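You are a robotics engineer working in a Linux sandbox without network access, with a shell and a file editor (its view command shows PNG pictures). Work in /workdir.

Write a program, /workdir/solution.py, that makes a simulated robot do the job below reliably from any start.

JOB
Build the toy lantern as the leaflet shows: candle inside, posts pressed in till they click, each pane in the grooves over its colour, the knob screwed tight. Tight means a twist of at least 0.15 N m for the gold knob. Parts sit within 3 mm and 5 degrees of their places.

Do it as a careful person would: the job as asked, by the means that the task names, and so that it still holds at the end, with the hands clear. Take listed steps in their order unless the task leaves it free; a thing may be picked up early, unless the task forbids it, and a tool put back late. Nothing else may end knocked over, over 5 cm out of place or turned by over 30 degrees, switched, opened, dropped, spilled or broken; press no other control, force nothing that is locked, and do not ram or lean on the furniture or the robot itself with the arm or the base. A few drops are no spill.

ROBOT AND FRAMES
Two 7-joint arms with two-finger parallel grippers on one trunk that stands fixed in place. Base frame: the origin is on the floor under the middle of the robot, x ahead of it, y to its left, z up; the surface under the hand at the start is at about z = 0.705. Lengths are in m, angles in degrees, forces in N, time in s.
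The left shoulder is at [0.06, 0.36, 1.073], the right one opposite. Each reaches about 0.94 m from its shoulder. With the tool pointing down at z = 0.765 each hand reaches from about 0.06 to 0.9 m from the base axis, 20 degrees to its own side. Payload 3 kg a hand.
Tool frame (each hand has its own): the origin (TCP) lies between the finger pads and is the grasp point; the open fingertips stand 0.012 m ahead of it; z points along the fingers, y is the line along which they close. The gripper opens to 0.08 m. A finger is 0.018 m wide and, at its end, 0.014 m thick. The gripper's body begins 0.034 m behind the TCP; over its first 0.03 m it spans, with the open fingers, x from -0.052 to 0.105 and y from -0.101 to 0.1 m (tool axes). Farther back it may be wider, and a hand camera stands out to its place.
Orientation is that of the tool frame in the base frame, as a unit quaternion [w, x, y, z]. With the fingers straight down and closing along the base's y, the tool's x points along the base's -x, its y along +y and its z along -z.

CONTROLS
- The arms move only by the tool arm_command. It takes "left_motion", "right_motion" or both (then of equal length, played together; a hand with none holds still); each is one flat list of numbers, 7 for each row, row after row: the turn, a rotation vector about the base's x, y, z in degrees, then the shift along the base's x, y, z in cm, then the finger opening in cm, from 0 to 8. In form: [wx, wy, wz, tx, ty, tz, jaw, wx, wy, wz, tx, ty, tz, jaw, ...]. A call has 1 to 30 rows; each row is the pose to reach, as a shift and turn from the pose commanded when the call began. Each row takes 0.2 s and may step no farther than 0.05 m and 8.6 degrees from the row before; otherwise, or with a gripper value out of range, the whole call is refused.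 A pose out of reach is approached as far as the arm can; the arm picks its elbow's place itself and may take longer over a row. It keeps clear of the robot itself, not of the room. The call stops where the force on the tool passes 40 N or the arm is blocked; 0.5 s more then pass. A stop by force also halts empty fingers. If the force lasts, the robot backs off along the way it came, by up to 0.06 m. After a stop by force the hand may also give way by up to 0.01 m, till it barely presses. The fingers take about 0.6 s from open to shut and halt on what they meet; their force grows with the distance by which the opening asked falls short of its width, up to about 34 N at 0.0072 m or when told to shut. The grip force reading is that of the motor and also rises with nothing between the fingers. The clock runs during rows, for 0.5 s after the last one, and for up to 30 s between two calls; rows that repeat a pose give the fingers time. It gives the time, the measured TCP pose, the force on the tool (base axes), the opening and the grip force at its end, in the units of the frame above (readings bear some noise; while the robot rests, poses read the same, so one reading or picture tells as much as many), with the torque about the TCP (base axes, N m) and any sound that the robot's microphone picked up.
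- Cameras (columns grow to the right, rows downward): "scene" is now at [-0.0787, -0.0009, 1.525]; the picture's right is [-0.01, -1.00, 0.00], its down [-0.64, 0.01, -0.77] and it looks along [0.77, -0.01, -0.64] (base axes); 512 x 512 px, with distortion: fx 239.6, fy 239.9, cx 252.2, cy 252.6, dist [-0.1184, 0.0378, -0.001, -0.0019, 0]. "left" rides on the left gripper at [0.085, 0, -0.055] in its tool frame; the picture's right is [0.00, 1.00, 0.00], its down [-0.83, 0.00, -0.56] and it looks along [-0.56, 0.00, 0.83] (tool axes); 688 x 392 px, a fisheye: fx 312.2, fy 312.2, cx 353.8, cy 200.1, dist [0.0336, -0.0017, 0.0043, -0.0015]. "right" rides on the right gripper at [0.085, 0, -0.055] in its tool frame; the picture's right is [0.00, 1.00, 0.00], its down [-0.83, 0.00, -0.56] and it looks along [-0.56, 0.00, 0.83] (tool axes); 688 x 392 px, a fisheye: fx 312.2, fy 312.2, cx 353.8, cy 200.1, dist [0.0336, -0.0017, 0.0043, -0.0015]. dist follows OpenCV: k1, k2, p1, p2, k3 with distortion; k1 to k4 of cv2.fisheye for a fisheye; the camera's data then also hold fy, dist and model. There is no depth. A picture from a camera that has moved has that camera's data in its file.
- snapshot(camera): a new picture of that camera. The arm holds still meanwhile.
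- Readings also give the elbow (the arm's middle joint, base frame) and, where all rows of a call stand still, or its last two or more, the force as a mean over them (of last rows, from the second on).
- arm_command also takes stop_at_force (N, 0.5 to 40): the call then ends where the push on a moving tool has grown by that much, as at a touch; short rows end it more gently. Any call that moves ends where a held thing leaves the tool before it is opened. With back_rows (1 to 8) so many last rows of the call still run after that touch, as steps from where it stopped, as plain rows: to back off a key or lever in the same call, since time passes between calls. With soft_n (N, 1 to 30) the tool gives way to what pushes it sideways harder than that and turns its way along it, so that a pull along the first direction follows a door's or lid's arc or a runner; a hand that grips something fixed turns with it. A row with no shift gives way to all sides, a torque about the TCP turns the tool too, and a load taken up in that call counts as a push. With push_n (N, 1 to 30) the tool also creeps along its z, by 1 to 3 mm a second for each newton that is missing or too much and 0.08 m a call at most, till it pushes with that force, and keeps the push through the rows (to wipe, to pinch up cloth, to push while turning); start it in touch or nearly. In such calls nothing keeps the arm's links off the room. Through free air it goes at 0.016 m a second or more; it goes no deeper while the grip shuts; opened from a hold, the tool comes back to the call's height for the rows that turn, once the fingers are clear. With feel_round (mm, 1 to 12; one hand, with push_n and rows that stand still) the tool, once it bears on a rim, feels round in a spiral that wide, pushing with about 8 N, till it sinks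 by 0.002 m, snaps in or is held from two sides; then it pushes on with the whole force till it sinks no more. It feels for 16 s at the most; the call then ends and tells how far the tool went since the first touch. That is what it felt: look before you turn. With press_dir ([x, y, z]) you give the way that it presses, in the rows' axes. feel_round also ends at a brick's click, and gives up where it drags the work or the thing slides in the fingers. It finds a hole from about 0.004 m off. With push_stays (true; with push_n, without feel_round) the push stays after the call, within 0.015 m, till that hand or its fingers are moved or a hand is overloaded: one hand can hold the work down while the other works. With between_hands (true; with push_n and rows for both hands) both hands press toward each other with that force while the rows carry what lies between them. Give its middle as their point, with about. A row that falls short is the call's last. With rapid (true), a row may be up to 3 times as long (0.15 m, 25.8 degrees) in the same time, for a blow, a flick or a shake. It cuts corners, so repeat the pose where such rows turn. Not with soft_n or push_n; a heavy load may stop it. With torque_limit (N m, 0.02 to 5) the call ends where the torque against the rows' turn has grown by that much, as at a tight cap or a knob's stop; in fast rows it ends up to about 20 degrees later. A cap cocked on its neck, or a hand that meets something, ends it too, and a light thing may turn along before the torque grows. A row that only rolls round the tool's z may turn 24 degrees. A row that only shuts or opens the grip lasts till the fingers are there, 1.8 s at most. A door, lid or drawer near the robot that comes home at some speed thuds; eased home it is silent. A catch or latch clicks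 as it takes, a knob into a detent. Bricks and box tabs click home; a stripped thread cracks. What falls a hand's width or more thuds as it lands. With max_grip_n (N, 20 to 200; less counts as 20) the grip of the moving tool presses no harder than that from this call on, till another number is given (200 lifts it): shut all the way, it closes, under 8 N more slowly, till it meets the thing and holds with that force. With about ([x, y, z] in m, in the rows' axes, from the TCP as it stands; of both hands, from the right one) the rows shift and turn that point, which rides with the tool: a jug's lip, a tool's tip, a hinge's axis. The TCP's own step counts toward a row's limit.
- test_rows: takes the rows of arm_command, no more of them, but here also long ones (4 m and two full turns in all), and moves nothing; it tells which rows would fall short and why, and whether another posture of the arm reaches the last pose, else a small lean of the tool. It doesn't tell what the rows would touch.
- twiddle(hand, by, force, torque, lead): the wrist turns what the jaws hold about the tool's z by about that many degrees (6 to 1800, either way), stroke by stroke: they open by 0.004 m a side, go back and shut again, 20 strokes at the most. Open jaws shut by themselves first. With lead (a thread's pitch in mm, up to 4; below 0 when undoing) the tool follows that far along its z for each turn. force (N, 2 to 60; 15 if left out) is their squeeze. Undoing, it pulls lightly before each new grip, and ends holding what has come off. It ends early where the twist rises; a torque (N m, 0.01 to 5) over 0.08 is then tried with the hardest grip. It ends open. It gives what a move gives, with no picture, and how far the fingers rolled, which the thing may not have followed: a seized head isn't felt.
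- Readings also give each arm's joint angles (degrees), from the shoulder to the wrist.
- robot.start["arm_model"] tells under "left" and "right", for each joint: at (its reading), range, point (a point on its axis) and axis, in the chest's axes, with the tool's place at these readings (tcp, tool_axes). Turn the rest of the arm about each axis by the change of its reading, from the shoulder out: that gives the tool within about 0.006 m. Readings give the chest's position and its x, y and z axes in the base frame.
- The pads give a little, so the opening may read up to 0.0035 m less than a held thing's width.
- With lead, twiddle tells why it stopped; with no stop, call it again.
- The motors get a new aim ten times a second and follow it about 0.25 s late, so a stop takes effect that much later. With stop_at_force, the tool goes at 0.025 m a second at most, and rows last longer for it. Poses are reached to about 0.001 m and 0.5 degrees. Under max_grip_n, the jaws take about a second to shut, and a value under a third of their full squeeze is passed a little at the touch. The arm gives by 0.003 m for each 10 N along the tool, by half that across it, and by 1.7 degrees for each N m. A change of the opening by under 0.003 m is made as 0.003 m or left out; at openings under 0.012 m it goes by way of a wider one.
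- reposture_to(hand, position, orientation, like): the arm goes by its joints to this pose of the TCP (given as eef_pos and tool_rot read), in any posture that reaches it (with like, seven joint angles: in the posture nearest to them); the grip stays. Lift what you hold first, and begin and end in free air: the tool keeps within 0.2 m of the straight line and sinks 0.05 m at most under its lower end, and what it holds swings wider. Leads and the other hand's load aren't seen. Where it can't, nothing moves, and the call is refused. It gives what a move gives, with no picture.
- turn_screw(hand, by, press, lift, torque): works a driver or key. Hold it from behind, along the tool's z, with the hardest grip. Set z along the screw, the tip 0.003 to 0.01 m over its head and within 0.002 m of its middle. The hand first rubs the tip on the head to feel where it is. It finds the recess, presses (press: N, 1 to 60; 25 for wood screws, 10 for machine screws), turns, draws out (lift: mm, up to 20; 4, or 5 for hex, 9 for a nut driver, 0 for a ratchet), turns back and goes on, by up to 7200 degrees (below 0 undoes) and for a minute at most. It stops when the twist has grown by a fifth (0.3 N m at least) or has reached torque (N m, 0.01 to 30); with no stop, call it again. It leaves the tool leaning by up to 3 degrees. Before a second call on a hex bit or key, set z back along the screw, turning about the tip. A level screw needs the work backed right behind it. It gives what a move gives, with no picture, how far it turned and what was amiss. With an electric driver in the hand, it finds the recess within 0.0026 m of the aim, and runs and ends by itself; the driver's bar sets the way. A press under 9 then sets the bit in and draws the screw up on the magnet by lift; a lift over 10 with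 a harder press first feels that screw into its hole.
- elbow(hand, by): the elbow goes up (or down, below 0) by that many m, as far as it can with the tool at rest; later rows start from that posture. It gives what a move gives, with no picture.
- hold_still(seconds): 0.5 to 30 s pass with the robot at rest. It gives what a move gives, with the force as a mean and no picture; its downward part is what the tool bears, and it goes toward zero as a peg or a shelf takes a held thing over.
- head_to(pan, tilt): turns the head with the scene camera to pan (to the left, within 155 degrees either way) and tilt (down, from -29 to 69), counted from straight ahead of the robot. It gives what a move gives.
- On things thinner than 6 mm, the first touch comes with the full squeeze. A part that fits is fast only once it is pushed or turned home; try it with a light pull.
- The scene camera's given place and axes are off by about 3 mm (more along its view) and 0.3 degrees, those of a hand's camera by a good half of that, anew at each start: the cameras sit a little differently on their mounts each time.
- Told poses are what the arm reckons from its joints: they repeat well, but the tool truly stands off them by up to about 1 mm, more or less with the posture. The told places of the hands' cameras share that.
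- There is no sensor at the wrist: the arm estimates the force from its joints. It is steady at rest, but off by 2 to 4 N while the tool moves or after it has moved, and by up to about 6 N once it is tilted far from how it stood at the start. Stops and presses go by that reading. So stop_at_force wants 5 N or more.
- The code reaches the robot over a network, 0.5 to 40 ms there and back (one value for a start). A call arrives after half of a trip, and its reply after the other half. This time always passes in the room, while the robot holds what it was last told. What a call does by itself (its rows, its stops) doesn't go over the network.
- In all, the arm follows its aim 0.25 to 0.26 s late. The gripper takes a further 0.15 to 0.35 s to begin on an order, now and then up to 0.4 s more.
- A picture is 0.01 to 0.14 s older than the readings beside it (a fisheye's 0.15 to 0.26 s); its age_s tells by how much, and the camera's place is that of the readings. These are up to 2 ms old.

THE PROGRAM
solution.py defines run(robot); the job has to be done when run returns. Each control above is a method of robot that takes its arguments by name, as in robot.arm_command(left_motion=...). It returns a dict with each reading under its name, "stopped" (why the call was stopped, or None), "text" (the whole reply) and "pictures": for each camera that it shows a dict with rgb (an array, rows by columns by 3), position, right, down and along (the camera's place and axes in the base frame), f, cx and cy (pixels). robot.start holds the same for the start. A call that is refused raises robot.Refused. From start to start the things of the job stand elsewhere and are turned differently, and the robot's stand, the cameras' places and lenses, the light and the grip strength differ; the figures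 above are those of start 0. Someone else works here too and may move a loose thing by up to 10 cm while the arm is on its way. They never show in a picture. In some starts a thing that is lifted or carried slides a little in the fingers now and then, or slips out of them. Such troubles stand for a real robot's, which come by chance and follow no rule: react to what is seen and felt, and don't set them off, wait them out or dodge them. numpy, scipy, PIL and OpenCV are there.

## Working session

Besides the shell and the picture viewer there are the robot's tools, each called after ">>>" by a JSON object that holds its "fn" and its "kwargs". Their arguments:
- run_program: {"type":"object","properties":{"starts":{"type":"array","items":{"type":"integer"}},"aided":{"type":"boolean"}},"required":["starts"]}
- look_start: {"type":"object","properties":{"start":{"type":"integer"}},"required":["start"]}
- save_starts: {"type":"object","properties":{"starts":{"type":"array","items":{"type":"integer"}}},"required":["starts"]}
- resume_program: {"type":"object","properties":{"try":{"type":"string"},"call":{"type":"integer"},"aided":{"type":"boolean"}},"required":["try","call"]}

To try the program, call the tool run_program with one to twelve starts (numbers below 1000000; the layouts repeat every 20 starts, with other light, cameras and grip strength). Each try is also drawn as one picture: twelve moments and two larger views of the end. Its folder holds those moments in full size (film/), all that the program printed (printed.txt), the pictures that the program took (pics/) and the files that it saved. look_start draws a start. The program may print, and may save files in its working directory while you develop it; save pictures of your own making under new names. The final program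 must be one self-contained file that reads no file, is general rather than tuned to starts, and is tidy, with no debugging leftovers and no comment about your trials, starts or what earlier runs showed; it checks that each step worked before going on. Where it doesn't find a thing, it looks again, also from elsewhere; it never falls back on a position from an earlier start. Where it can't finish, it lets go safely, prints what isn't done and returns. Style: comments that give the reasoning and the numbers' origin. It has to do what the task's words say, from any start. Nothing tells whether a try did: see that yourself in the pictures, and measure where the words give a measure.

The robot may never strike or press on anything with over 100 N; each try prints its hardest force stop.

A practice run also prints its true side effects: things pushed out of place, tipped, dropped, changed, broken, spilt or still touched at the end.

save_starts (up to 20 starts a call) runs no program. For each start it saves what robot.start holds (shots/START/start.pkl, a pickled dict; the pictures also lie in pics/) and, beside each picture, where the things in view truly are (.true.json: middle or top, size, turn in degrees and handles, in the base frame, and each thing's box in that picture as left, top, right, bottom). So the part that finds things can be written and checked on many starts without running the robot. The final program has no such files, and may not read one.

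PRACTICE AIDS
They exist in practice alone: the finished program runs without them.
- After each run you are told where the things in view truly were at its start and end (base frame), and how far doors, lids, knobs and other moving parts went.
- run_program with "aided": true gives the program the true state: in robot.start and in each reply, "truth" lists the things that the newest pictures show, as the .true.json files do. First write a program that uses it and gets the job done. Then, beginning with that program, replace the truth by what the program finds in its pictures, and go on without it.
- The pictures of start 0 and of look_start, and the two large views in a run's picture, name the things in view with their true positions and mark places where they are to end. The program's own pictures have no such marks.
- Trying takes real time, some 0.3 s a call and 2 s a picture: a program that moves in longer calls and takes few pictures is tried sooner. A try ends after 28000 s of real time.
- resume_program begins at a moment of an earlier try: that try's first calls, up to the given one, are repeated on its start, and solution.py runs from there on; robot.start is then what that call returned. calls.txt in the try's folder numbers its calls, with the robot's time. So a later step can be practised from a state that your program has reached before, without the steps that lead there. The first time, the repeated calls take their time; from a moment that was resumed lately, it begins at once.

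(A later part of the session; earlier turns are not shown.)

```bash
cd /workdir && cat src/a_geom.py src/b_parts.py
```

```text
import contextlib
import functools
import itertools
from collections import Counter

import cv2
import numpy as np
from scipy.spatial import ConvexHull
from scipy.spatial.transform import Rotation

MM = 0.001
UP = np.array([0.0, 0.0, 1.0])
DOWN = np.diag([-1.0, 1.0, -1.0])  # the tool's axes with the fingers down, closing along y
TABLE_Z = 0.705
WOOD = (0.13, 0.36)  # log ratios red/green and green/blue of table and trays, against the gripper's grey
CAMERA_IN_TOOL = np.array([0.085, 0.0, -0.055])


# ---------------------------------------------------------------- poses (4 x 4 matrices)

def turn(x=0.0, y=0.0, z=0.0):
    """Rotation matrix of a rotation vector given in degrees."""
    return cv2.Rodrigues(np.radians([x, y, z]).astype(float))[0]


def turn_of(rotation):
    """Rotation vector, in degrees, of a rotation matrix."""
    return Rotation.from_matrix(rotation).as_rotvec(degrees=True)


def pose(position=(0, 0, 0), rotation=np.eye(3)):
    matrix = np.eye(4)
    matrix[:3, :3] = rotation
    matrix[:3, 3] = position
    return matrix


def nudge(six):
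    """Pose of three shifts (m) and three turns (degrees)."""
    return pose(six[:3], turn(*six[3:]))


def inverse(matrix):
    return pose(-matrix[:3, :3].T @ matrix[:3, 3], matrix[:3, :3].T)


def carry(matrix, points):
    return np.asarray(points, float) @ matrix[:3, :3].T + matrix[:3, 3]


def shifted(matrix, shift):
    """The pose moved along the base's axes."""
    return pose(matrix[:3, 3] + shift, matrix[:3, :3])


def yaw_of(matrix):
    return np.degrees(np.arctan2(matrix[1, 0], matrix[0, 0]))


def tilt_of(matrix):
    return np.degrees(np.arccos(np.clip(matrix[2, 2], -1, 1)))


def apart(one, other):
    """The distance between two poses, seen from above."""
    return np.linalg.norm((one - other)[:2, 3])


def alike(one, other, distance, degrees=np.inf):
    change = inverse(one) @ other
    return np.linalg.norm(change[:3, 3]) < distance and np.linalg.norm(turn_of(change[:3, :3])) < degrees


def wrap(angle, period=360.0):
    return (angle + period / 2) % period - period / 2


def unit(vector):
    vector = np.asarray(vector, float)
    return vector / (np.linalg.norm(vector, axis=-1, keepdims=True) + 1e-12)


# ---------------------------------------------------------------- shapes

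class Piece:
    """A convex piece of one colour, from its corner points in mm."""

    def __init__(self, colour, points):
        self.colour = colour
        self.points = np.asarray(points, float) * MM
        self.faces = np.unique(ConvexHull(self.points).equations.round(9), axis=0)

    def distance(self, points):
        """How far points lie outside the piece (below 0: inside); too short off its corners."""
        return (points @ self.faces[:, :3].T + self.faces[:, 3]).max(axis=-1)

    def blocks(self, eye, points, margin, beyond):
        """Which sight lines from eye to points pass through the piece, grown by margin.

        With beyond, a hit behind the point counts too."""
        normals = self.faces[:, :3]
        slack = margin - self.faces[:, 3] - normals @ eye
        rate = (points - eye) @ normals.T
        reach = slack / np.where(np.abs(rate) < 1e-12, 1e-12, rate)
        enter = np.where(rate < 0, reach, 0).max(axis=1)
        leave = np.where(rate >= 0, reach, np.inf).min(axis=1)
        return (enter < leave) & (beyond | (enter < 1))


def box(colour, xs, ys, zs):
    return Piece(colour, [(x, y, z) for x in xs for y in ys for z in zs])


def lathe(colour, *rings):
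    """A round piece through the given (radius, height) rings."""
    angles = np.linspace(0, 2 * np.pi, 32, endpoint=False)
    return Piece(colour, [(r * np.cos(a), r * np.sin(a), z) for r, z in rings for a in angles])


def fingers(opening):
    """Both fingers and the gripper's body in the tool frame, as things that hide the view."""
    pieces = [box("hand", (-52, 45), (-101, 101), (-64, -34))]
    for side in (-1, 1):
        y = opening / MM / 2
        pieces.append(box("hand", (-10, 10), (side * (y - 1), side * (y + 15)), (-12, 12.5)))
        pieces.append(Piece("hand", [(x, side * (y + dy), z) for x in (-12, 12) for dy, z in
                                     ((5, -8), (16, -2), (22, -36), (48, -36), (42, -20))]))
    return pieces


# ---------------------------------------------------------------- pictures

def ramp(value, low, high):
    return np.clip((value - low) / (high - low), 0, 1)


class View:
    """One picture of a hand's camera, with the lens and the camera's told place."""

    def __init__(self, picture, opening, mount):
        axes = np.array([picture["right"], picture["down"], picture["along"]], float).T
        self.told = pose(picture["position"], Rotation.from_matrix(axes).as_matrix())
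        self.focal = np.array([picture["f"], picture["fy"]], float)
        self.centre = np.array([picture["cx"], picture["cy"]], float)
        self.lens = np.array(picture["dist"], float)
        self.set_mount(mount)
        self.tool = self.told @ inverse(TOLD_MOUNT)
        self.hand = [(piece, self.tool) for piece in fingers(opening)]
        # The gripper's grey body fills the two lower corners of every picture: dividing by it
        # takes out exposure and colour cast.
        rgb = picture["rgb"].astype(np.float32) + 2
        grey = np.median(np.concatenate([rgb[-14:-2, 30:70], rgb[-14:-2, -58:-28]], 1), (0, 1))
        self.rgb = cv2.GaussianBlur(rgb / grey.astype(np.float32), (0, 0), 0.6)
        self.rgb *= self.tint()
        self.masks = {}

    def tint(self):
        """The factors that give the table's wood its usual colour: a window's light may fall on it
        and not on the gripper."""
        steps = np.linspace(-0.25, 0.25, 41)
        points = np.dstack(np.meshgrid(self.eye[0] + steps, self.eye[1] + steps, [TABLE_Z])).reshape(-1, 3)
        pixels = self.project(points)
        logs = np.log(sample(self.rgb, pixels[None])[0][self.within(pixels) & ~self.hidden(points, ())])
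        off = -np.diff(logs, axis=1) - WOOD
        off = off[(np.linalg.norm(off, axis=1) < 0.3) & (logs.max(axis=1) > -1.1)]
        red, blue = np.median(off, axis=0) if len(off) > 50 else (0, 0)
        return np.exp([-red, 0, blue]).astype(np.float32)

    def set_mount(self, mount):
        self.camera = self.told @ nudge(mount)
        self.eye = self.camera[:3, 3]

    def mask(self, colour):
        """How much (0 to 1) each pixel is of this colour.

        The limits, in log ratios, run halfway between the wood and each paint."""
        if colour not in self.masks:
            logs = np.log(cv2.GaussianBlur(self.rgb, (0, 0), 0.7))
            rg, gb = logs[..., 0] - logs[..., 1], logs[..., 1] - logs[..., 2]
            light = logs.max(axis=2)
            lit = ramp(light, -1.7, -1.3)
            if colour == "red":
                mask = ramp(rg - 0.6 * gb, 0.12, 0.32) * lit
            elif colour == "yellow":
                mask = ramp(gb, 0.58, 0.78) * ramp(rg, -0.15, 0) * ramp(rg, 0.75, 0.55) * lit
            elif colour == "green":
                mask = ramp(rg, -0.2, -0.45) * ramp(gb, 0.15, 0.35) * lit
            elif colour == "white":
                mask = ramp(gb + rg, 0.40, 0.27) * ramp(gb, -0.3, -0.15) * ramp(light, -1, -0.7)
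            elif colour == "black":  # darker than all round it: shaded wood is as dark as a post's glossy side
                around = cv2.morphologyEx(light, cv2.MORPH_CLOSE, np.ones((61, 61)))
                mask = ramp(around - light, 0.2, 1.1) * ramp(np.hypot(rg, gb), 1.0, 0.75)
            else:  # a pane: red and yellow, the one printed on the other
                mask = np.maximum(self.mask("red"), ramp(gb + rg, 0.85, 1.05) * ramp(rg, -0.15, 0) * lit)
            self.masks[colour] = mask.astype(np.float32)
        return self.masks[colour]

    def project(self, points, camera=None):
        """Pixels of base-frame points (cv2.fisheye's model)."""
        camera = self.camera if camera is None else camera
        local = (np.asarray(points, float) - camera[:3, 3]) @ camera[:3, :3]
        radius = np.hypot(local[..., 0], local[..., 1]) + 1e-12
        angle = np.minimum(np.arctan2(radius, local[..., 2]), 1.5)
        bent = angle * np.polyval([*self.lens[::-1], 1], angle ** 2)
        return local[..., :2] * (bent / radius)[..., None] * self.focal + self.centre

    def within(self, pixels, border=4):
        """Which pixels lie in the picture and inside the lens's dark rim (1.08 f from the middle)."""
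        height, width = self.rgb.shape[:2]
        inside = (pixels > border).all(-1) & (pixels < np.array([width, height]) - 1 - border).all(-1)
        return inside & (np.linalg.norm((pixels - self.centre) / self.focal, axis=-1) < 1.08)

    def hidden(self, points, others, colour=None):
        """Which points are hidden by the hand or other pieces, or lie before their own colour."""
        result = np.zeros(len(points), bool)
        for piece, place in [*self.hand, *others]:
            back = inverse(place)
            same = piece.colour == colour
            result |= piece.blocks(carry(back, self.eye), carry(back, points), 0.5 * MM, same)
        return result


def sample(image, pixels):
    pixels = pixels.astype(np.float32)
    return cv2.remap(image, pixels[..., 0], pixels[..., 1], cv2.INTER_LINEAR,
                     borderMode=cv2.BORDER_REPLICATE)


# The hand cameras look 34.17 degrees (0.5617 : 0.8273) off the tool's z, toward the fingers.
TOLD_MOUNT = pose(CAMERA_IN_TOOL, turn(y=-34.17) @ turn(z=90))


# ---------------------------------------------------------------- fitting shapes to pictures

def outline(view, piece, place, spacing=3.0):
    """Points on the piece's outline (own frame), their pixels and outward directions."""
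    world = carry(place, piece.points)
    sight = unit(world - view.eye)
    ahead = unit(sight.mean(axis=0))
    across = unit(np.cross(ahead, view.camera[:3, 1]))
    flat = sight @ np.array([across, np.cross(ahead, across)]).T / np.maximum(sight @ ahead, 0.05)[:, None]
    ring = cv2.convexHull((flat * 1000).astype(np.float32), returnPoints=False)[:, 0]
    ring = np.append(ring, ring[0])
    along = np.append(0, np.cumsum(np.linalg.norm(np.diff(sight[ring], axis=0), axis=1)))
    stops = np.linspace(0, along[-1], int(np.clip(along[-1] * view.focal[0] / spacing, 12, 150)), endpoint=False)
    edge = np.searchsorted(along, stops, side="right") - 1
    share = ((stops - along[edge]) / np.diff(along)[edge])[:, None]
    start, end = piece.points[ring[edge]], piece.points[ring[edge + 1]]
    points = start + share * (end - start)
    pixels = view.project(carry(place, points))
    tangent = unit(view.project(carry(place, points + 0.01 * (end - start))) - pixels)
    normal = tangent[:, ::-1] * [1, -1]
    inward = view.project(carry(place, points + 0.01 * (piece.points.mean(axis=0) - points))) - pixels
    normal *= -np.sign((normal * inward).sum(axis=1))[:, None]
    return points, pixels, normal


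def match_edges(view, shape, place, reach, others):
    """For each visible outline point, the nearby pixel where its colour really ends."""
    found = []
    steps = np.arange(-reach - 3.5, reach + 3.6, 0.5)
    for piece in shape:
        if piece.colour is None:
            continue
        points, pixels, normal = outline(view, piece, place)
        rest = [(other, place) for other in shape if other is not piece]
        keep = view.within(pixels) & ~view.hidden(carry(place, points), [*rest, *others], piece.colour)
        if not keep.any():
            continue
        points, pixels, normal = points[keep], pixels[keep], normal[keep]
        line = pixels[:, None] + steps[:, None] * normal[:, None]
        side = (normal[:, ::-1] * [1, -1])[:, None]
        colours = sum(sample(view.rgb, line + k * side) for k in (-1, 0, 1)) / 3
        inside = sample(view.mask(piece.colour), line)
        slope = np.linalg.norm(colours[:, 2:] - colours[:, :-2], axis=2)[:, 5:-5]
        own = np.maximum(inside[:, 1:-13], inside[:, 4:-10])
        beyond = np.minimum(inside[:, 10:-4], inside[:, 13:-1])
        peak = (slope[:, 1:-1] >= slope[:, :-2]) & (slope[:, 1:-1] > slope[:, 2:])
        change = np.maximum(own - beyond, 0)
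        merit = peak * change * slope[:, 1:-1] * np.exp(-0.7 * (steps[7:-7] / reach) ** 2)
        rows, best = np.arange(len(points)), merit.argmax(axis=1)
        before, top, after = (slope[rows, best + k] for k in range(3))
        fine = np.clip(0.5 * (before - after) / np.minimum(before - 2 * top + after, -1e-9), -1, 1)
        offset = steps[7:-7][best] + 0.5 * fine
        good = (merit[rows, best] > 0) & (change[rows, best] > 0.3)
        found.append(np.column_stack([points, pixels + offset[:, None] * normal, normal, good]))
    return np.concatenate(found) if found else np.zeros((0, 8))


def misses(view, edges, place, camera=None):
    """Distances in pixels, across the outline, from the model's points to the edges found."""
    return ((view.project(carry(place, edges[:, :3]), camera) - edges[:, 3:5]) * edges[:, 5:7]).sum(axis=1)


def robust_solve(residuals, x, spread, scale):
    """Gauss-Newton with Cauchy weights; spread is each unknown's expected size (0 fixes it).

    Neighbouring edge points err together, so each counts as if it were 1 px uncertain."""
    free = np.flatnonzero(spread)
    x = x.copy()
    for _ in range(4):
        now = residuals(x)
        slopes = np.column_stack([(residuals(x + 1e-3 * spread * (np.arange(len(x)) == k)) - now) * 1e3
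                                  for k in free])
        weighted = slopes.T / (1 + (now / scale) ** 2)
        x[free] -= spread[free] * np.linalg.solve(weighted @ slopes + np.eye(len(free)),
                                                  weighted @ now + x[free] / spread[free])
    return x


def fit(shape, guess, views, spread, reaches=(12, 6, 3, 2), others=()):
    """Refine a pose on the pictures' edges. Returns it with the share of the outline that fits.

    spread: how far the guess may be off along (mm) and about (degrees) the part's own axes."""
    spread = np.array(spread, float) * [MM, MM, MM, 1, 1, 1]
    x = np.zeros(6)
    for reach in reaches:
        every = [match_edges(view, shape, guess @ nudge(x), reach, others) for view in views]
        edges = [each[each[:, 7] > 0] for each in every]
        if sum(map(len, edges)) < 8:
            return guess, 0.0

        def residuals(six):
            place = guess @ nudge(six)
            return np.concatenate([misses(view, each, place) for view, each in zip(views, edges)])

        x = robust_solve(residuals, x, spread, reach / 4)
    return guess @ nudge(x), (np.abs(residuals(x)) < 1.2).sum() / sum(map(len, every))


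# ---------------------------------------------------------------- searching

GRID = 4 * MM  # three to four pixels in the pictures taken from survey height
TABLE_CELLS = np.arange(0.20, 0.86, GRID), np.arange(-0.66, 0.70, GRID)


def sighted(view):
    """The pixels that show the room, not the gripper or the lens's rim."""
    height, width = view.rgb.shape[:2]
    free = view.within(np.dstack(np.meshgrid(np.arange(width), np.arange(height))), 1).astype(np.float32)
    for piece, place in view.hand:
        cv2.fillPoly(free, [outline(view, piece, place)[1].round().astype(np.int32)], 0)
    return free


def cast(views, colour, heights):
    """How much of this colour the views show, in the mean, in each cell over the table at these heights."""
    cells = np.dstack(np.meshgrid(*TABLE_CELLS, [0.0], indexing="ij")).reshape(*map(len, TABLE_CELLS), 3)
    total, seen = np.zeros((2, *cells.shape[:2], len(heights)), np.float32)
    for view in views:
        clear = sighted(view)
        for level, height in enumerate(heights):
            pixels = view.project(cells + height * UP)
            weight = sample(clear, pixels)
            total[..., level] += weight * sample(view.mask(colour), pixels)
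            seen[..., level] += weight
    return total / np.maximum(seen, 1)


def candidates(shape, views, height, rotations, count):
    """The poses at this height that look most like the shape, best first.

    The views' colours are cast onto level slices through the shape; a pose scores by how much
    more of the right colour lies inside the shape than in a band round it."""
    steps = np.arange(-24, 25) * GRID  # wide enough for the square roof's corners
    stencil = np.dstack(np.meshgrid(steps, steps, [0.0], indexing="ij")).reshape(49, 49, 3)
    scores = np.zeros((len(rotations), *map(len, TABLE_CELLS)), np.float32)
    colours = {piece.colour for piece in shape} - {None}
    for colour in colours:
        pieces = [piece for piece in shape if piece.colour == colour]
        tall = np.concatenate([piece.points for piece in pieces]) @ rotations[0][2]
        levels = np.linspace(tall.min(), tall.max(), int(np.clip(np.ptp(tall) / (6 * MM), 1, 5)) + 2)[1:-1]
        slices = np.moveaxis(cast(views, colour, height + levels), 2, 0)
        for score, rotation in zip(scores, rotations):
            gap = np.array([np.min([piece.distance((stencil + level * UP) @ rotation) for piece in pieces], axis=0)
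                            for level in levels])
            inside, band = gap < 1.5 * MM, (gap > 4 * MM) & (gap < 12 * MM)
            for picture, kernel in zip(slices, inside / inside.sum() - band / band.sum()):
                score += cv2.filter2D(picture, -1, kernel / len(colours), borderType=cv2.BORDER_CONSTANT)
    best, which = scores.max(axis=0), scores.argmax(axis=0)
    peaks = np.argwhere((best == cv2.dilate(best, np.ones((11, 11)))) & (best > 0.08))
    peaks = sorted(map(tuple, peaks), key=lambda peak: -best[peak])[:count]
    return [pose([TABLE_CELLS[0][i], TABLE_CELLS[1][j], height], rotations[which[i, j]]) for i, j in peaks]


def tumbled(piece, views, earlier, known, count):
    """Like candidates, for a block at any tilt and up to 0.14 m over the table.

    Only colour counts that the earlier views didn't show and that isn't one of the known pieces.
    Of 2000 random turns one lies within about 8 degrees of the block's."""
    margin = 24  # cells, enough for half a pane's diagonal and its band
    now, before = (cast(each, piece.colour, TABLE_Z + GRID * np.arange(35)) ** 2 for each in (views, earlier))
    volume = np.pad(np.maximum(now - before, 0), margin)
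    seeds = 2 * np.argwhere(cv2.blur(volume, (5, 5))[::2, ::2, ::2] > 0.15)
    centres = np.array([TABLE_CELLS[0][0], TABLE_CELLS[1][0], TABLE_Z]) + (seeds - margin) * GRID
    middle, half = piece.points.mean(axis=0), np.ptp(piece.points, axis=0) / 2
    random = np.random.default_rng(0)
    points = random.uniform(-1, 1, (4000, 3)) * (half + 12 * MM)
    points = points[(np.abs(points) > half - 10 * MM).sum(axis=1) > 1]  # near the edges: a print covers the middle
    gap = piece.distance(points + middle)
    points = np.concatenate([points[gap < 0][:50], points[gap > 6 * MM][:70]])
    weights = np.repeat([1 / 50, -1 / 70], [50, 70]).astype(np.float32)
    strides = np.array(volume.strides) // volume.itemsize
    rotations = Rotation.from_quat(random.normal(size=(2000, 4))).as_matrix()
    scores = np.array([volume.take((seeds @ strides)[:, None] + (points @ each.T / GRID).round().astype(int) @ strides)
                       @ weights for each in rotations])
    best, which, places = scores.max(axis=0), scores.argmax(axis=0), []
    for other, place in known:
        best[other.distance(carry(inverse(place), centres)) < 3 * MM] = 0
    while len(places) < count and best.max(initial=0) > 0.08:
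        seed = best.argmax()
        places.append(pose(centres[seed], rotations[which[seed]]) @ pose(-middle))
        best[np.linalg.norm(centres - centres[seed], axis=1) < 15 * MM] = 0
    return places


# ---------------------------------------------------------------- the parts
# Sizes in mm, measured in calibrated close-up pictures. Each part's origin is the middle of the
# face that it stands on (the base's: of its top face), with z up.

TRAY_Z = TABLE_Z + 5 * MM
BASE_Z = TABLE_Z + 24 * MM
RACK_Z = TABLE_Z + 21 * MM
CORNERS = [(-1, -1), (1, -1), (1, 1), (-1, 1)]


class Kind:
    """A kind of part and how it is handled. Lengths are given in mm.

    period: the turn about z after which it looks the same (0: round); floors: heights that it may
    stand at; grasp: the TCP's height over its origin; width: between the shut fingers; lean: how far
    the tool can lean against it without touching it elsewhere; entry: its height over its seat at
    which it meets its hole, groove or rod; short: how far over its seat it is let go."""

    def __init__(self, name, shape, period=0, floors=(TABLE_Z, TRAY_Z), grasp=0, width=0, lean=60, entry=0, short=0):
        self.name, self.shape, self.period, self.floors, self.lean = name, shape, period, floors, lean
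        self.grasp, self.width, self.entry, self.short = grasp * MM, width * MM, entry * MM, short * MM
        self.points = np.concatenate([piece.points for piece in shape])
        self.top = self.points[:, 2].max()
        self.middle = pose(shape[0].points[:, 2].max() / 2 * UP)
        self.twins = (self,)  # the kinds of the same shape

    def cloud(self):
        """Points throughout its first piece."""
        piece = self.shape[0]
        points = np.random.default_rng(0).uniform(piece.points.min(axis=0), piece.points.max(axis=0), (1000, 3))
        return points[piece.distance(points) < 0]


BASE = Kind("base", [piece for s in (-1, 1) for piece in (box("red", (-30, 30), (s * 31, s * 53), (0, 0.01)),
                                                          box("yellow", (s * 31, s * 53), (-30, 30), (0, 0.01)))]
            + [box(None, (-60, 60), (-60, 60), (-24, -3)), lathe(None, (22.5, 0), (22.5, 6))],
            period=180, floors=(BASE_Z,))
CANDLE = Kind("candle", [lathe("white", (18, 0), (18, 28.5), (16.7, 29.7)),
                         lathe("yellow", (2.5, 30), (4.6, 35), (0.5, 48))], grasp=22, width=35.5, entry=6)
POST = Kind("post", [box("black", (-8.8, 8.8), (-8.8, 8.8), (0.2, 99.8)), lathe(None, (3.5, 100), (3.5, 108)),
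                     box(None, (-4.5, 4.5), (-4.5, 4.5), (-12, 0))],
            period=90, floors=(RACK_Z,), grasp=82, width=18, lean=45, entry=12)
RED_PANE, YELLOW_PANE = (Kind(colour + " pane", [box("pane", (-36.5, 36.5), (-2, 2), (0, 98))], period=180,
                              floors=(TRAY_Z,), grasp=80, width=4, lean=30, entry=100)
                         for colour in ("red", "yellow"))
ROOF = Kind("square roof", [Piece("red", [(a * r, b * r, z) for a, b in CORNERS for r, z in ((62, 0), (62, 10), (15, 30))]),
                            lathe("red", (15, 30), (15, 42)), lathe(None, (4, 42), (4, 97))],
            period=90, grasp=70, width=8, lean=30, entry=8)
# The rod's tip would meet the gripper before the bead is home: it slides the last 8 mm by itself.
BEAD = Kind("bead", [lathe("green", (12, 0), (14, 2), (14, 14), (12, 16))], grasp=16, width=27, entry=55, short=8)
ROUND_ROOF = Kind("round roof", [lathe("red", (38, 3), (12, 18)), lathe("red", (12, 18), (12, 28))],
                  grasp=32, width=23, lean=45, entry=39)
KNOB = Kind("knob", [lathe("yellow", (13.8, 0), (13.8, 14), (11, 19), (7.5, 21.5), (3, 23))],
            grasp=14, width=27.5, entry=11)
PANES = RED_PANE.twins = YELLOW_PANE.twins = (RED_PANE, YELLOW_PANE)


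def seat(x, y, z, yaw=0):
    return pose(np.array([x, y, z]) * MM, turn(z=yaw))


# The leaflet's steps in its order, each with the part's place on the base. The base's red fields
# lie at its y = 42 and -42 mm, the yellow ones at its x.
STEPS = [(CANDLE, seat(0, 0, 0)),
         *[(POST, seat(42 * a, 42 * b, 0)) for a, b in CORNERS],
         (RED_PANE, seat(0, 42, 0)), (RED_PANE, seat(0, -42, 0)),
         (YELLOW_PANE, seat(42, 0, 0, 90)), (YELLOW_PANE, seat(-42, 0, 0, 90)),
         (ROOF, seat(0, 0, 100)), (BEAD, seat(0, 0, 142)), (ROUND_ROOF, seat(0, 0, 158)), (KNOB, seat(0, 0, 186))]


def tray(middle):
    """The rim of a tray (300 x 270 mm, 17 mm high) round this middle."""
    x, y = middle
    return [box(None, (x + s * 130, x + s * 135), (y - 150, y + 150), (0, 17)) for s in (-1, 1)] + \
           [box(None, (x - 135, x + 135), (y + s * 145, y + s * 150), (0, 17)) for s in (-1, 1)]


# Each tray with its rack, from the middle of the row of parts that stands in it.
POST_TRAY = tray((-60, 0)) + [box(None, (-20, 20), (-118, 118), (0, 20))]
PANE_TRAY = tray((0, -80)) + [box(None, (x - 8, x + 8), (-32, 32), (0, 23)) for x in (-90, -30, 30, 90)]
# The leaflet, 420 mm wide, leans back on its stand by 28 degrees; from the middle of its lower edge.
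LEAFLET = [Piece("white", [(x + 0.53 * z, y, z) for x in (0, 2) for y in (-210, 210) for z in (0, 265)])]


def moved(shape, place):
    """The shape's pieces, set at this pose."""
    return [Piece(piece.colour, carry(place, piece.points) / MM) for piece in shape]


def placed(shape, place):
    return [(piece, place) for piece in shape]
```

```bash
cd /workdir && cat src/c_hand.py
```

```text
# ---------------------------------------------------------------- moving

class Slipped(Exception):
    """The part is no longer in the fingers of the hand that is named."""


class FellShort(Exception):
    """The arm could not get to where it was sent."""


# How far from the shoulder, seen from above, the wrist is at ease. Nearer, the elbow folds up to
# its stop (at 0.30 m) when the wrist passes shoulder height; at 0.79 m the arm is straight.
NEAREST, FARTHEST = 0.345, 0.765


class Hand:
    """One arm with its gripper and camera. Poses are the tool's, in the base frame."""

    def __init__(self, robot, name):
        self.robot, self.name = robot, name
        self.side = 1 if name == "left" else -1
        self.middle = -75 * self.side  # the yaw in the middle of the last joint's range
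        self.mount = np.zeros(6)  # how the camera truly sits against its told place
        self.jaw = 0.08
        self.holds = None  # the grasp on the part in the fingers
        self.grip = None  # that part's pose in the tool frame
        self.clicked = False  # whether a click was heard since this was last cleared
        self.avoided = []  # poses that didn't work out, each with the distance to keep from it
        self.twists = []  # every reading of the torque about the vertical
        self.usual = list(robot.start[name + "_joint angles"])  # elbow up
        self.take_in(robot.start)

    def take_in(self, reply):
        w, x, y, z = reply[self.name + "_tool_rot"]
        self.now = pose(reply[self.name + "_eef_pos"], Rotation.from_quat([x, y, z, w]).as_matrix())
        self.force = np.array(reply[self.name + "_ft_force"])
        self.twists.append(reply[self.name + "_torque"][2])
        self.width = reply[self.name + "_grip_width"]
        self.elbow = np.array(reply[self.name + "_elbow"])
        self.halted = bool(reply.get("stopped")) or "out of reach" in reply["text"]
        self.listen(reply)
        if self.holds and self.width < self.holds.width / 3:
            self.holds = None
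            raise Slipped(self)

    def listen(self, reply):
        self.clicked |= "snap" in reply["text"] or "click" in reply["text"]

    def avoid(self, tool, distance=0.12):
        """Note a pose that was out of reach or blocked, so that others are preferred to it."""
        self.avoided.append((tool, distance))

    def load(self):
        """The pieces of the part in the fingers, as (piece, pose)."""
        return placed(self.holds.kind.shape, self.now @ self.grip) if self.holds else []

    def yaw(self, tool):
        """The tool's turn about the vertical (0: camera toward the robot), without a jump
        within the last joint's range."""
        closing = tool[:3, 1]
        return self.middle + wrap(np.degrees(np.arctan2(-closing[0], closing[1])) - self.middle)

    def outward(self, tool, shoulder=1):
        """From the own shoulder (-1: the other) to the wrist, 0.21 m behind the TCP, seen from above."""
        return (carry(tool, -0.21 * UP) - [0.06, 0.36 * self.side * shoulder, 0]) * [1, 1, 0]

    def eased(self, tool, least=NEAREST, most=FARTHEST):
        """The pose, shifted toward the shoulder or away from it as far as the arm needs."""
        outward = self.outward(tool)
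        distance = np.linalg.norm(outward)
        return shifted(tool, unit(outward) * (np.clip(distance, least, most) - distance))

    def motion(self, poses):
        """These poses as the rows of a call. A turn runs on past 180 degrees without a jump."""
        rows, last = [], np.zeros(3)
        for each in poses:
            short = turn_of(each[:3, :3] @ self.now[:3, :3].T)
            last = min(short, short - 360 * unit(short), key=lambda way: np.linalg.norm(way - last))
            rows += [*last, *(100 * (each[:3, 3] - self.now[:3, 3])), 100 * self.jaw]
        return {self.name + "_motion": [round(float(value), 4) for value in rows]}

    def play(self, poses, **options):
        """One arm_command through these poses, a row each. Pushes go straight down."""
        if "push_n" in options and tilt_of(self.now) < 178:
            options["press_dir"] = [0, 0, -1]
        self.take_in(self.robot.arm_command(**self.motion(poses), **options))

    def line(self, start, end, step):
        """Poses from start to end, at most step and 8 degrees apart: straight, but round the shoulder."""
        swing = self.yaw(end) - self.yaw(start)
        lean = turn_of((turn(z=swing) @ start[:3, :3]).T @ end[:3, :3])
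        least = min(NEAREST, *np.linalg.norm([self.outward(start), self.outward(end)], axis=1))
        for count in itertools.count(int((abs(swing) + np.linalg.norm(lean)) / 8) + 1):
            poses = [pose(start[:3, 3] + s * (end - start)[:3, 3], turn(z=s * swing) @ start[:3, :3] @ turn(*(s * lean)))
                     for s in np.linspace(0, 1, count + 1)]
            poses = [self.eased(each, least, np.inf) for each in poses]
            if np.linalg.norm(np.diff(poses, axis=0)[:, :3, 3], axis=1).max() <= step or count > 100:
                return poses[1:]

    def path(self, targets, step=0.04):
        return [each for start, end in zip((self.now, *targets), targets) for each in self.line(start, end, step)]

    def reaches(self, *targets):
        """Whether the arm can go through the targets, asked without moving."""
        poses = self.path(targets)
        poses = poses[::-((len(poses) + 29) // 30)][::-1]  # a test takes 30 rows too, but longer ones
        return "fall short" not in self.robot.test_rows(**self.motion(poses))["text"]

    def reposture(self, tool):
        """By the joints to this pose in free air, with the elbow up."""
        x, y, z, w = Rotation.from_matrix(tool[:3, :3]).as_quat()
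        with contextlib.suppress(self.robot.Refused):
            self.take_in(self.robot.reposture_to(hand=self.name, position=tool[:3, 3].tolist(),
                                                 orientation=[w, x, y, z], like=self.usual))

    def go(self, *targets, step=0.04, rest=0, **options):
        """Through the targets, then so many rows at rest. Tells whether the tool got there."""
        poses = self.path(targets, step) + [targets[-1]] * rest
        # A call takes 30 rows, and its turns must stay well under 180 degrees.
        for chunk in np.array_split(np.array(poses), (len(poses) + 19) // 20):
            self.play(chunk, **options)
            if self.halted:
                return False
        return True

    def rise(self, height, **options):
        return self.go(shifted(self.now, height * UP), step=8 * MM, **options)

    def unload(self):
        """Take back a push, which leaves the arm's aim 0.55 mm deeper for each newton."""
        self.rise(MM + max(self.force[2], 0) * 0.55 * MM)

    def sink(self, target, force=5, **options):
        """Down to the target, slowly, unless the tool touches something. Tells whether it got there."""
        return self.go(target, step=(2 if force <= 5 else 5) * MM, stop_at_force=force, **options)

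    def roll(self, degrees, step=23, **options):
        """Turn about the vertical on the spot. Returns how far the tool really turned."""
        start, left = self.yaw(self.now), degrees
        while abs(left) > 0.5:
            part = np.clip(left, -25 * step, 25 * step).clip(-160, 160)
            shares = np.arange(1, np.ceil(abs(part) / step) + 1) / np.ceil(abs(part) / step)
            left -= part
            self.play([pose(self.now[:3, 3], turn(z=s * part) @ self.now[:3, :3]) for s in shares], **options)
            if self.halted:
                break
        return self.yaw(self.now) - start

    def set_jaw(self, opening):
        self.jaw = opening
        self.play([self.now])

    def look(self):
        reply = self.robot.snapshot(camera=self.name)
        self.listen(reply)
        view = View(reply["pictures"][self.name], self.width, self.mount)
        self.now = view.tool  # told ten times finer than in the readings
        return view


def tool_at(position, yaw, lean=0):
    """The tool pointing down, or leaning about its closing line (above 0: away from its camera)."""
    return pose(position, turn(z=yaw) @ turn(y=lean) @ DOWN)


def at_height(tool, z):
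    return shifted(tool, (z - tool[2, 3]) * UP)


def backed(tool, z):
    """The tool drawn back along its own axis to this height, so that it keeps its target in view."""
    return shifted(tool, tool[:3, 2] * (z - tool[2, 3]) / tool[2, 2])


def drawn(tool, z):
    """The tool at this height, moved as steeply as it can be while a part slides between its fingers."""
    way = UP - tool[2, 1] * tool[:3, 1]
    return shifted(tool, way * (z - tool[2, 3]) / way[2])


def calibrate(hand, views, base):
    """Find how the hand's camera really sits, from views of the base with the tool turned.

    The cameras sit about 2 mm and 0.2 degrees off; the base lies level on the table."""
    edges = []
    for view in views:
        place, _ = fit(BASE.shape, base, [view], (10, 10, 5, 1, 1, 5))
        found = match_edges(view, BASE.shape, place, 2, ())
        edges.append(found[found[:, 7] > 0])
    base = pose([*base[:2, 3], BASE_Z], turn(z=yaw_of(base)))

    def residuals(x):
        return np.concatenate([misses(view, each, base @ nudge(x[:6]), view.told @ nudge(x[6:]))
                               for view, each in zip(views, edges)])

    x = np.zeros(12)
    spread = np.array([10 * MM, 10 * MM, 0.7 * MM, 0.1, 0.1, 5, 2 * MM, 2 * MM, 2 * MM, 0.2, 0.2, 0.2])
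    for scale in (5, 1, 0.5):
        x = robust_solve(residuals, x, spread, scale)
    hand.mount = x[6:]
    return base @ nudge(x[:6]), np.mean(np.abs(residuals(x)) < 1)


# ---------------------------------------------------------------- keeping clear

def hand_boxes(shut, opened):
    """Gripper, its motor, camera, wrist, and the fingers on their way between two openings, as x, y and z
    ranges in mm (tool frame)."""
    boxes = [((-32, 32), (-102, 102), (-70, -34)), ((-54, -20), (-19, 19), (-85, -44)),
             ((30, 113), (-16, 16), (-85, -48)), ((-50, 50), (-50, 50), (-130, -110)),
             ((-88, 88), (-88, 88), (-190, -180))]
    inner, outer = shut / MM / 2, opened / MM / 2
    for side in (-1, 1):
        boxes += [((-10, 10), (side * inner, side * (outer + 14)), (-10, 12)),
                  ((-12, 12), (side * inner, side * (outer + 27)), (-34, -10))]
    return boxes


@functools.cache
def hand_points(shut, opened):
    """Points 7 mm apart throughout those boxes."""
    return MM * np.concatenate([np.stack(np.meshgrid(*[np.linspace(a, b, int(abs(b - a) / 7) + 2) for a, b in each]),
                                         axis=-1).reshape(-1, 3) for each in hand_boxes(shut, opened)])


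class Relief:
    """How high things stand round a point of the table, in 2 mm cells."""

    def __init__(self, things, middle):
        self.corner = middle[:2] - 0.3
        self.heights = np.full((300, 300), TABLE_Z, np.float32)
        for piece, place in things:
            points = carry(place, piece.points)
            covered = cv2.fillConvexPoly(np.zeros((300, 300), np.uint8), cv2.convexHull(self.cells(points)), 1)
            rows, columns = np.nonzero(covered)
            faces = piece.faces @ inverse(place)
            faces = faces[faces[:, 2] > 0.2]  # those that look upward; steeper ones count as walls
            tops = -((np.column_stack([columns, rows]) * 2 * MM + self.corner) @ faces[:, :2].T + faces[:, 3]) / faces[:, 2]
            self.heights[rows, columns] = np.maximum(self.heights[rows, columns], tops.min(axis=1, initial=points[:, 2].max()))
        self.grown = {}

    def cells(self, points):
        return ((points[:, :2] - self.corner) / (2 * MM)).round().astype(np.int32)

    def touched(self, points, margin):
        """Which points would touch something if they were off sideways by so many mm."""
        if margin not in self.grown:
            disc = cv2.getStructuringElement(cv2.MORPH_ELLIPSE, (margin + 1, margin + 1))
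            self.grown[margin] = cv2.dilate(self.heights, disc)
        columns, rows = self.cells(points).clip(0, 299).T
        return points[:, 2] < self.grown[margin][rows, columns] + 1.5 * MM

    def room(self, points):
        """How many mm (up to 16) the points may be off sideways and still clear everything."""
        return next((margin for margin in (16, 10, 6, 2) if not self.touched(points, margin).any()), 0)

    def open_ways(self, points):
        """The level shifts, up to 0.12 m, on which these points meet nothing that they don't touch already."""
        points = points[~self.touched(points, 0)]
        for yaw in range(0, 360, 15):
            for length in range(3, 121, 3):
                way = length * MM * turn(z=yaw)[:, 0]
                if self.touched(points + way, 0).any():
                    break
                if length in (15, 30, 54, 84, 120):
                    yield way


def trouble(hand, tool, grasp, relief, liked=None):
    """How awkward it is to sink to this pose from above, in degrees of wrist turn.

    Best is a pose with room round it, within easy reach, upright and near the yaw liked (else with
    the camera toward the robot)."""
    yaw = hand.yaw(tool)
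    own, other = (np.linalg.norm(hand.outward(tool, shoulder)) for shoulder in (1, -1))
    crowding = {16: 0, 10: 60, 6: 160, 2: 400, 0: np.inf}[relief.room(carry(tool, hand_points(grasp.width, grasp.opening)))]
    strain = abs(yaw - (hand.middle / 3 if liked is None else liked)) + 1000 * (abs(yaw - hand.middle) > 150)
    reach = 25 * max(NEAREST - min(own, other), own - FARTHEST, 0) / MM
    failed = any(alike(tool, at_height(each, tool[2, 3]), distance, 40) for each, distance in hand.avoided)
    lean = 180 - tilt_of(tool)
    return crowding + strain + reach + 10 * lean + lean ** 2 / 20 + 2000 * failed
```

```bash
cd /workdir && cat src/d_scene.py
```

```text
# ---------------------------------------------------------------- what stands where

class Part:
    """A loose part, standing or as it has fallen."""

    def __init__(self, kind, place):
        self.kind, self.place = kind, place

    def upright(self):
        return tilt_of(self.place) < 8  # a pane leans by up to 4 degrees in its rack

    def heights(self):
        return carry(self.place, self.kind.points)[:, 2]

    def grasps(self):
        """Every way of taking it with the tool no more than 50 degrees off the vertical.

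        A post or pane that has toppled is taken across its foot, the camera toward that end, and
        handed on to the other hand. A pane has the same print both ways up, so either end will do."""
        kind = self.kind
        heights = (kind.grasp, 27 * MM) if kind is CANDLE else (kind.grasp,)  # the fingertips over a rim or its ring
        ways = [(yaw, lean, height) for yaw in range(0, 360, kind.period or 15) for height in heights
                for lean in range(-60, 61, 15 if self.upright() else 5) if abs(lean) <= kind.lean]
        if kind in (POST, *PANES):
            across = [(yaw, -lean, height * MM) for yaw in range(0, 360, 90) for lean in (90, 105, 75)
                      for height in (36, 26, 44, 16) if lean > 80 or height < 30]  # out of the other hand's way
            if kind is POST:
                ways += across + [(*way, True) for way in across if way[1] == -90]
            else:
                ways += across + [(yaw, 180 + lean, kind.top - height) for yaw, lean, height in across]
        return [grasp for grasp in (Grasp(self, *way) for way in ways) if tilt_of(self.place @ grasp.on_part) > 130]


class Grasp:
    """A way of holding a part: the tool's turn about the part's axis, its lean against that axis
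    (degrees), and the TCP's height on it. A shallow one has only the fingertips on a lying post."""

    def __init__(self, part, yaw, lean, height, shallow=False):
        self.part, self.kind, self.lean, self.height, self.shallow = part, part.kind, lean, height, shallow
        self.handed_on = abs(lean) > 60
        self.by_edges = part.kind in PANES and yaw % 180 == 90
        self.width = 73 * MM if self.by_edges else part.kind.width
        self.opening = min(self.width + (18 if part.upright() else 10) * MM, 0.08)
        short = 0  # of the part's axis
        if shallow:
            short = 17 * MM  # 4 mm down its side, which is 2 mm over a tray's rim
        elif self.handed_on and part.kind in PANES and not self.by_edges:
            short = 19 * MM  # so that the pane's edge clears the gripper
        elif abs(lean) >= 45 and part.upright():
            short = 4 * MM  # only a part that touches a wall is taken so steeply
        self.on_part = tool_at(height * UP + turn(z=yaw)[:, 0] * np.sign(lean) * short, yaw, lean)

    def tool(self):
        """The tool's pose, raised where a fingertip's corner would hang too low."""
        tool = self.part.place @ self.on_part
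        if self.part.upright():
            floor, wide = tool[2, 3] - 12 * MM, 0
        else:
            floor, wide = max(self.part.heights().min(), TABLE_Z) + 2 * MM, self.opening / 2 + 14 * MM
        lowest = carry(tool, [(9 * MM * a, wide * b, 12 * MM) for a, b in CORNERS])[:, 2].min()
        return drawn(tool, tool[2, 3] + max(floor - lowest, 0))


class Press:
    """The shut fingers, upright and at this yaw, set down on the middle of a part."""

    width = opening = 0.0

    def __init__(self, part, yaw):
        self.part, self.kind, self.yaw = part, part.kind, yaw

    def tool(self):
        line = carry(self.part.place, self.kind.middle[:3, 3]) + np.arange(80)[:, None] * MM * UP
        inside = np.min([piece.distance(carry(inverse(self.part.place), line)) for piece in self.kind.shape], axis=0) < MM
        return tool_at(line[inside][-1] + 12 * MM * UP, self.yaw)


def upended(kind, place):
    """A post's or pane's pose with its ends changed over."""
    return place @ kind.middle @ pose(rotation=turn(y=180)) @ inverse(kind.middle)


def on_floor(kind, place):
    """Whether a part at this pose stands on the table, a tray or its rack."""
    return Part(kind, place).upright() and min(abs(place[2, 3] - z) for z in kind.floors) < 5 * MM


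def laid_flat(kind, place):
    """The poses near this one at which the part lies flat on the table or in a tray, its y axis up."""
    along = unit(place[:3, 2] * [1, 1, 0])
    middle = pose((place @ kind.middle)[:3, 3], np.column_stack([np.cross(UP, along), UP, along]))
    return [at_height(middle, z + kind.points[:, 1].max()) @ inverse(kind.middle) for z in (TABLE_Z, TRAY_Z)]


def slack(kind, shift, degrees, standing):
    """A spread for fit. A standing part may be shifted and turned, and a pane leans in its rack;
    one that has dropped may lie anyhow."""
    if standing:
        return shift, shift, 0.5, 2 * (kind in PANES), 0, degrees * (kind.period > 0)
    return shift, shift, shift, degrees, degrees, degrees * (kind.period > 0)


def refine(kind, guess, views, others=()):
    """Fit a part on each floor that it may stand or lie on or, where that fails, free to lift and tilt.

    A post is so slim that its turn may be far off: where it fits badly, other turns are tried.
    One that lies rests on a side."""
    lying = tilt_of(guess) > 60

    def best_of(guesses, spread, reaches):
        best = guess, 0
        for yaw in (0, -30, 30) if kind is POST and not lying else (0,):
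            for each in guesses if best[1] < 0.8 else ():
                place, share = fit(kind.shape, each @ pose(rotation=turn(z=yaw)), views, spread, reaches, others)
                if share > best[1] and Part(kind, place).heights().min() > TABLE_Z - 6 * MM:
                    best = place, share
        return best

    if lying:
        resting = best_of(laid_flat(kind, guess), (8, 0.5, 8, 0, 8, 0), (12, 6, 3, 2))
    else:
        resting = best_of([at_height(guess, z) for z in kind.floors if on_floor(kind, guess)],
                          slack(kind, 8, 12, True), (12, 6, 3, 2))
    if resting[1] > (0.8 if kind.period else 0.6):  # glossy round parts fit less well
        return resting
    spread = (8, 8, 8, 8, 8, 1) if kind is POST and lying else slack(kind, 8, 8, False)
    free = best_of([guess, shifted(guess, 15 * MM * UP)], spread, (16, 12, 6, 3, 2))
    return free if free[1] > resting[1] + 0.1 else resting


def stubs_fit(place, views):
    """How strong the edges are where a post at this pose has its bare wooden pin and tenon."""
    total = 0
    for view, piece in itertools.product(views, POST.shape[1:]):
        points, pixels, normal = outline(view, piece, place, 1.0)
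        keep = view.within(pixels) & ~view.hidden(carry(place, points), [(POST.shape[0], place)], "black")
        colours = sample(view.rgb, pixels[:, None] + np.array([-1.2, 1.2])[:, None] * normal[:, None])
        total += np.linalg.norm(colours[:, 0] - colours[:, 1], axis=1)[keep].sum()
    return total


def showing(views, shape, place):
    """The views that have most of the shape in sight."""
    corners = carry(place, np.concatenate([piece.points for piece in shape if piece.colour]))
    return [view for view in views
            if np.mean(view.within(view.project(corners)) & ~view.hidden(corners, ())) > 0.7]


def agreement(kind, place, views):
    """How well a part fits in the two views that suit it best.

    A true part fits in every view; the toys and the leaflet's drawings fit in one at most."""
    spread = slack(kind, 4, 6, True) if on_floor(kind, place) else slack(kind, 2, 2, False)
    shares = sorted(fit(kind.shape, place, [view], spread, (6, 3, 2))[1] for view in showing(views, kind.shape, place))
    return np.mean([0.4, *shares][-2:])


def confirm(kind, guesses, views):
    """The poses that these rough ones lead to, each with how well the part fits there."""
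    results = []
    for guess in guesses:
        seen = showing(views, kind.shape, guess)
        if seen:
            place, _ = refine(kind, guess, seen)
            if kind is POST and tilt_of(place) > 60:
                place = max(place, upended(kind, place), key=lambda each: stubs_fit(each, seen))
            # The freer a fit was to turn and lift the shape, the better it has to be.
            flat = any(alike(place, each, 2 * MM, 1) for each in laid_flat(kind, place))
            results.append((place, agreement(kind, place, seen) - (0 if on_floor(kind, place) else 0.04 if flat else 0.1)))
    return results


def among(kind, place, places):
    return any(alike(place @ kind.middle, other @ kind.middle, 25 * MM) for other in places)


def best_places(kind, results, least):
    """The places that fit better than this, best first, each thing once."""
    places = []
    for place, share in sorted(results, key=lambda each: -each[1]):
        if share > least and not among(kind, place, places):
            places.append(place)
    return places


def pane_kind(place, views):
    """A pane's colour is the one that covers most of it; the other is its print."""
    points = carry(place, MM * np.array([(x, 0, z) for x in range(-33, 34, 6) for z in range(30, 97, 6)]))
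    red = sum((sample(view.mask("red"), view.project(points)[None])
               - sample(view.mask("yellow"), view.project(points)[None])).sum()
              for view in showing(views, RED_PANE.shape, place) or views)
    return RED_PANE if red > 0 else YELLOW_PANE


def row_pose(places, along):
    """The pose on the table of a full row of four parts (60 mm apart) along the x or y axis, or None."""
    if len(places) == 4:
        points = np.array(sorted((place[:2, 3] for place in places), key=lambda point: point[along]))
        if np.allclose(np.linalg.norm(np.diff(points, axis=0), axis=1), 0.06, atol=0.008):
            x, y = points[-1] - points[0]
            return pose([*points.mean(axis=0), TABLE_Z], turn(z=np.degrees(np.arctan2(y, x)) - 90 * along))
    return None


def square_up(posts, earlier):
    """Posts stand square in their rack, 60 mm apart: the row tells their turn better than each alone."""
    for part, old in itertools.product(posts, earlier):
        if apart(part.place, old.place) < 8 * MM:
            part.place = pose(part.place[:3, 3], old.place[:3, :3])
    for one, other in sorted(itertools.combinations(posts, 2), key=lambda two: apart(two[0].place, two[1].place)):
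        if abs(wrap(apart(one.place, other.place), 0.06)) < 5 * MM:
            x, y = (one.place - other.place)[:2, 3]
            for part in (one, other):
                part.place = pose(part.place[:3, 3], turn(z=np.degrees(np.arctan2(y, x))))


class Scene:
    """The lantern as far as it is built, the loose parts and the trays."""

    def __init__(self):
        self.base = None
        self.todo, self.built = list(STEPS), []
        self.lantern = list(BASE.shape)  # in the base's own frame
        self.loose = []
        self.trays, self.leaflet = {}, []
        self.first_views, self.first_parts = [], []  # the table before anything was touched

    def next_step(self):
        """The leaflet's next step. The panes' order is free, so a fallen one waits till the rack is empty."""
        standing = [part.kind for part in self.loose if part.upright()]
        if self.todo[0][0] in PANES:
            return next((step for step in self.todo if step[0] in PANES and step[0] in standing), self.todo[0])
        return self.todo[0]

    def add(self, kind, place):
        self.todo = [step for step in self.todo if step[1] is not place]
        self.built.append((kind, place))
        self.lantern += moved(kind.shape, place)

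    def things(self, but=None):
        """Every piece that stands on the table, as (piece, pose)."""
        return [*placed(self.lantern, self.base), *sum(self.trays.values(), []),
                *[each for part in self.loose if part is not but for each in placed(part.kind.shape, part.place)]]

    def relief(self, part=None, more=()):
        """The heights round a loose part, without that part, or else round the lantern."""
        return Relief([*self.things(but=part), *self.leaflet, *more], (part.place if part else self.base)[:3, 3])

    def top(self):
        if self.base is None:
            return RACK_Z + POST.top
        return max(carry(place, piece.points)[:, 2].max() for piece, place in self.things())

    def near(self, place, but=None):
        """The pieces close enough to hide a part at this place or to blend with it."""
        return [(piece, at) for piece, at in self.things(but)
                if np.linalg.norm(carry(at, piece.points.mean(axis=0))[:2] - place[:2, 3]) < 0.17]

    def find_lantern(self, views):
        """Look for the lantern all over the table: by its fields, or by its roof once that hides them."""
        roofed = ROOF in [kind for kind, _ in self.built]
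        kind = Kind("lantern", moved(ROOF.shape, seat(0, 0, 100)), 90, BASE.floors) if roofed else BASE
        rotations = [turn(z=yaw) for yaw in range(0, kind.period, 10)]
        best = 0.5
        for guess in candidates(kind.shape, views, BASE_Z, rotations, 5):
            # Of the turns that look alike, the one nearest to the last keeps the seats' order.
            yaws = yaw_of(guess) + np.arange(0, 360, kind.period)
            last = 0 if self.base is None else yaw_of(self.base)
            for yaw in sorted(yaws, key=lambda each: abs(wrap(each - last))):
                place, share = fit(self.lantern, pose(guess[:3, 3], turn(z=yaw)),
                                   showing(views, kind.shape, guess), (8, 8, 0.5, 0, 0, 8))
                if share > best + 0.02:
                    best, found = share, place
        if best > 0.5:
            self.base = found
        return best > 0.5

    def fallen_guesses(self, kind, views, standing):
        """Rough poses at which a part of this shape may have come to rest after a fall."""
        if kind in (ROOF, ROUND_ROOF):  # too broad to topple
            return []
        if not kind.period:
            rotations = [turn(z=yaw) @ turn(x=90) for yaw in range(0, 360, 10)]
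            return candidates(kind.shape, views, TRAY_Z + kind.points[:, 1].max(), rotations, 20)
        places = tumbled(kind.shape[0], views, self.first_views, placed(self.lantern, self.base), 25)
        places = [min(place, upended(kind, place), key=tilt_of) for place in places]
        if kind is POST:  # most likely it rests on one of its sides
            return [place @ pose(rotation=turn(z=-np.degrees(np.arctan2(*place[2, :2])))) for place in places]
        # A pane on its long edge in the rack differs too little from the one that stood there.
        return places + [place @ pose([-49 * MM, 0, 36.5 * MM], turn(y=90)) for place in standing]

    def sift(self, kind, guesses, views):
        """The places, with their fit, where these guesses lead to what can be a part.

        A thing that fitted as well before anything was touched, where no part stood, is a toy, a shadow
        or a drawing."""
        first = [part.place for part in self.first_parts if part.kind in kind.twins]
        built = [self.base @ place for each, place in self.built if each in kind.twins]
        return [(place, share) for place, share in confirm(kind, guesses, views)
                if share > 0.5 and not among(kind, place, built)
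                and (among(kind, place, first) or agreement(kind, place, self.first_views) < share - 0.1)]

    def find_kind(self, kind, views):
        """As many parts of this shape as are still needed. Fallen ones are sought where too few are seen to stand."""
        count = sum(each in kind.twins for each, _ in self.todo)
        rotations = [turn(z=yaw) for yaw in range(0, max(kind.period, 1), 10)]
        results = self.sift(kind, candidates(kind.shape, views, np.mean(kind.floors), rotations, 20), views)
        standing = best_places(kind, results, 0)
        if self.first_views and len(best_places(kind, results, 0.85)) < count:
            results += self.sift(kind, self.fallen_guesses(kind, views, standing), views)
        places = best_places(kind, results, 0.62 if kind.period else 0.72)[:count]  # a circle is easily matched
        if count == 4 and not self.first_views:  # four in a row are in their rack, even if one is hard to see
            along, tray_shape = (1, POST_TRAY) if kind is POST else (0, PANE_TRAY)
            rows = [four for four in itertools.combinations(standing, 4) if row_pose(four, along) is not None]
            if rows:
                places, self.trays[along] = rows[0], placed(tray_shape, row_pose(rows[0], along))
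        return [Part(pane_kind(place, views) if kind in PANES else kind, place) for place in places]

    def racked_posts(self):
        return [part for part in self.loose if part.kind is POST and on_floor(POST, part.place)]

    def find_parts(self, views):
        """Look for all parts that are not built in yet. Tells whether they and both trays are found."""
        earlier = self.racked_posts()
        kinds = dict.fromkeys(kind.twins[0] for kind, _ in self.todo)
        self.loose = [part for kind in kinds for part in self.find_kind(kind, views)]
        square_up(self.racked_posts(), earlier)
        return len(self.trays) == 2 and Counter(part.kind for part in self.loose) == Counter(kind for kind, _ in self.todo)

    def find_leaflet(self, views):
        """Look for the leaflet behind the posts, so that the hands can keep clear of it."""
        guesses = [pose([part.place[0, 3] + 0.14, part.place[1, 3], TABLE_Z], turn(z=yaw))
                   for part in self.racked_posts() for yaw in (-10, 0, 10)]
        place, share = max((fit(LEAFLET, guess, views, (40, 40, 0, 0, 0, 10), (30, 20, 12, 6, 3)) for guess in guesses),
                           key=lambda each: each[1], default=(None, 0))
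        self.leaflet = placed(LEAFLET, place) if share > 0.25 else []

    def remember(self, views):
        """Keep how the untouched table looks, to tell later what has changed."""
        self.first_views, self.first_parts = views, [Part(part.kind, part.place) for part in self.loose]
```

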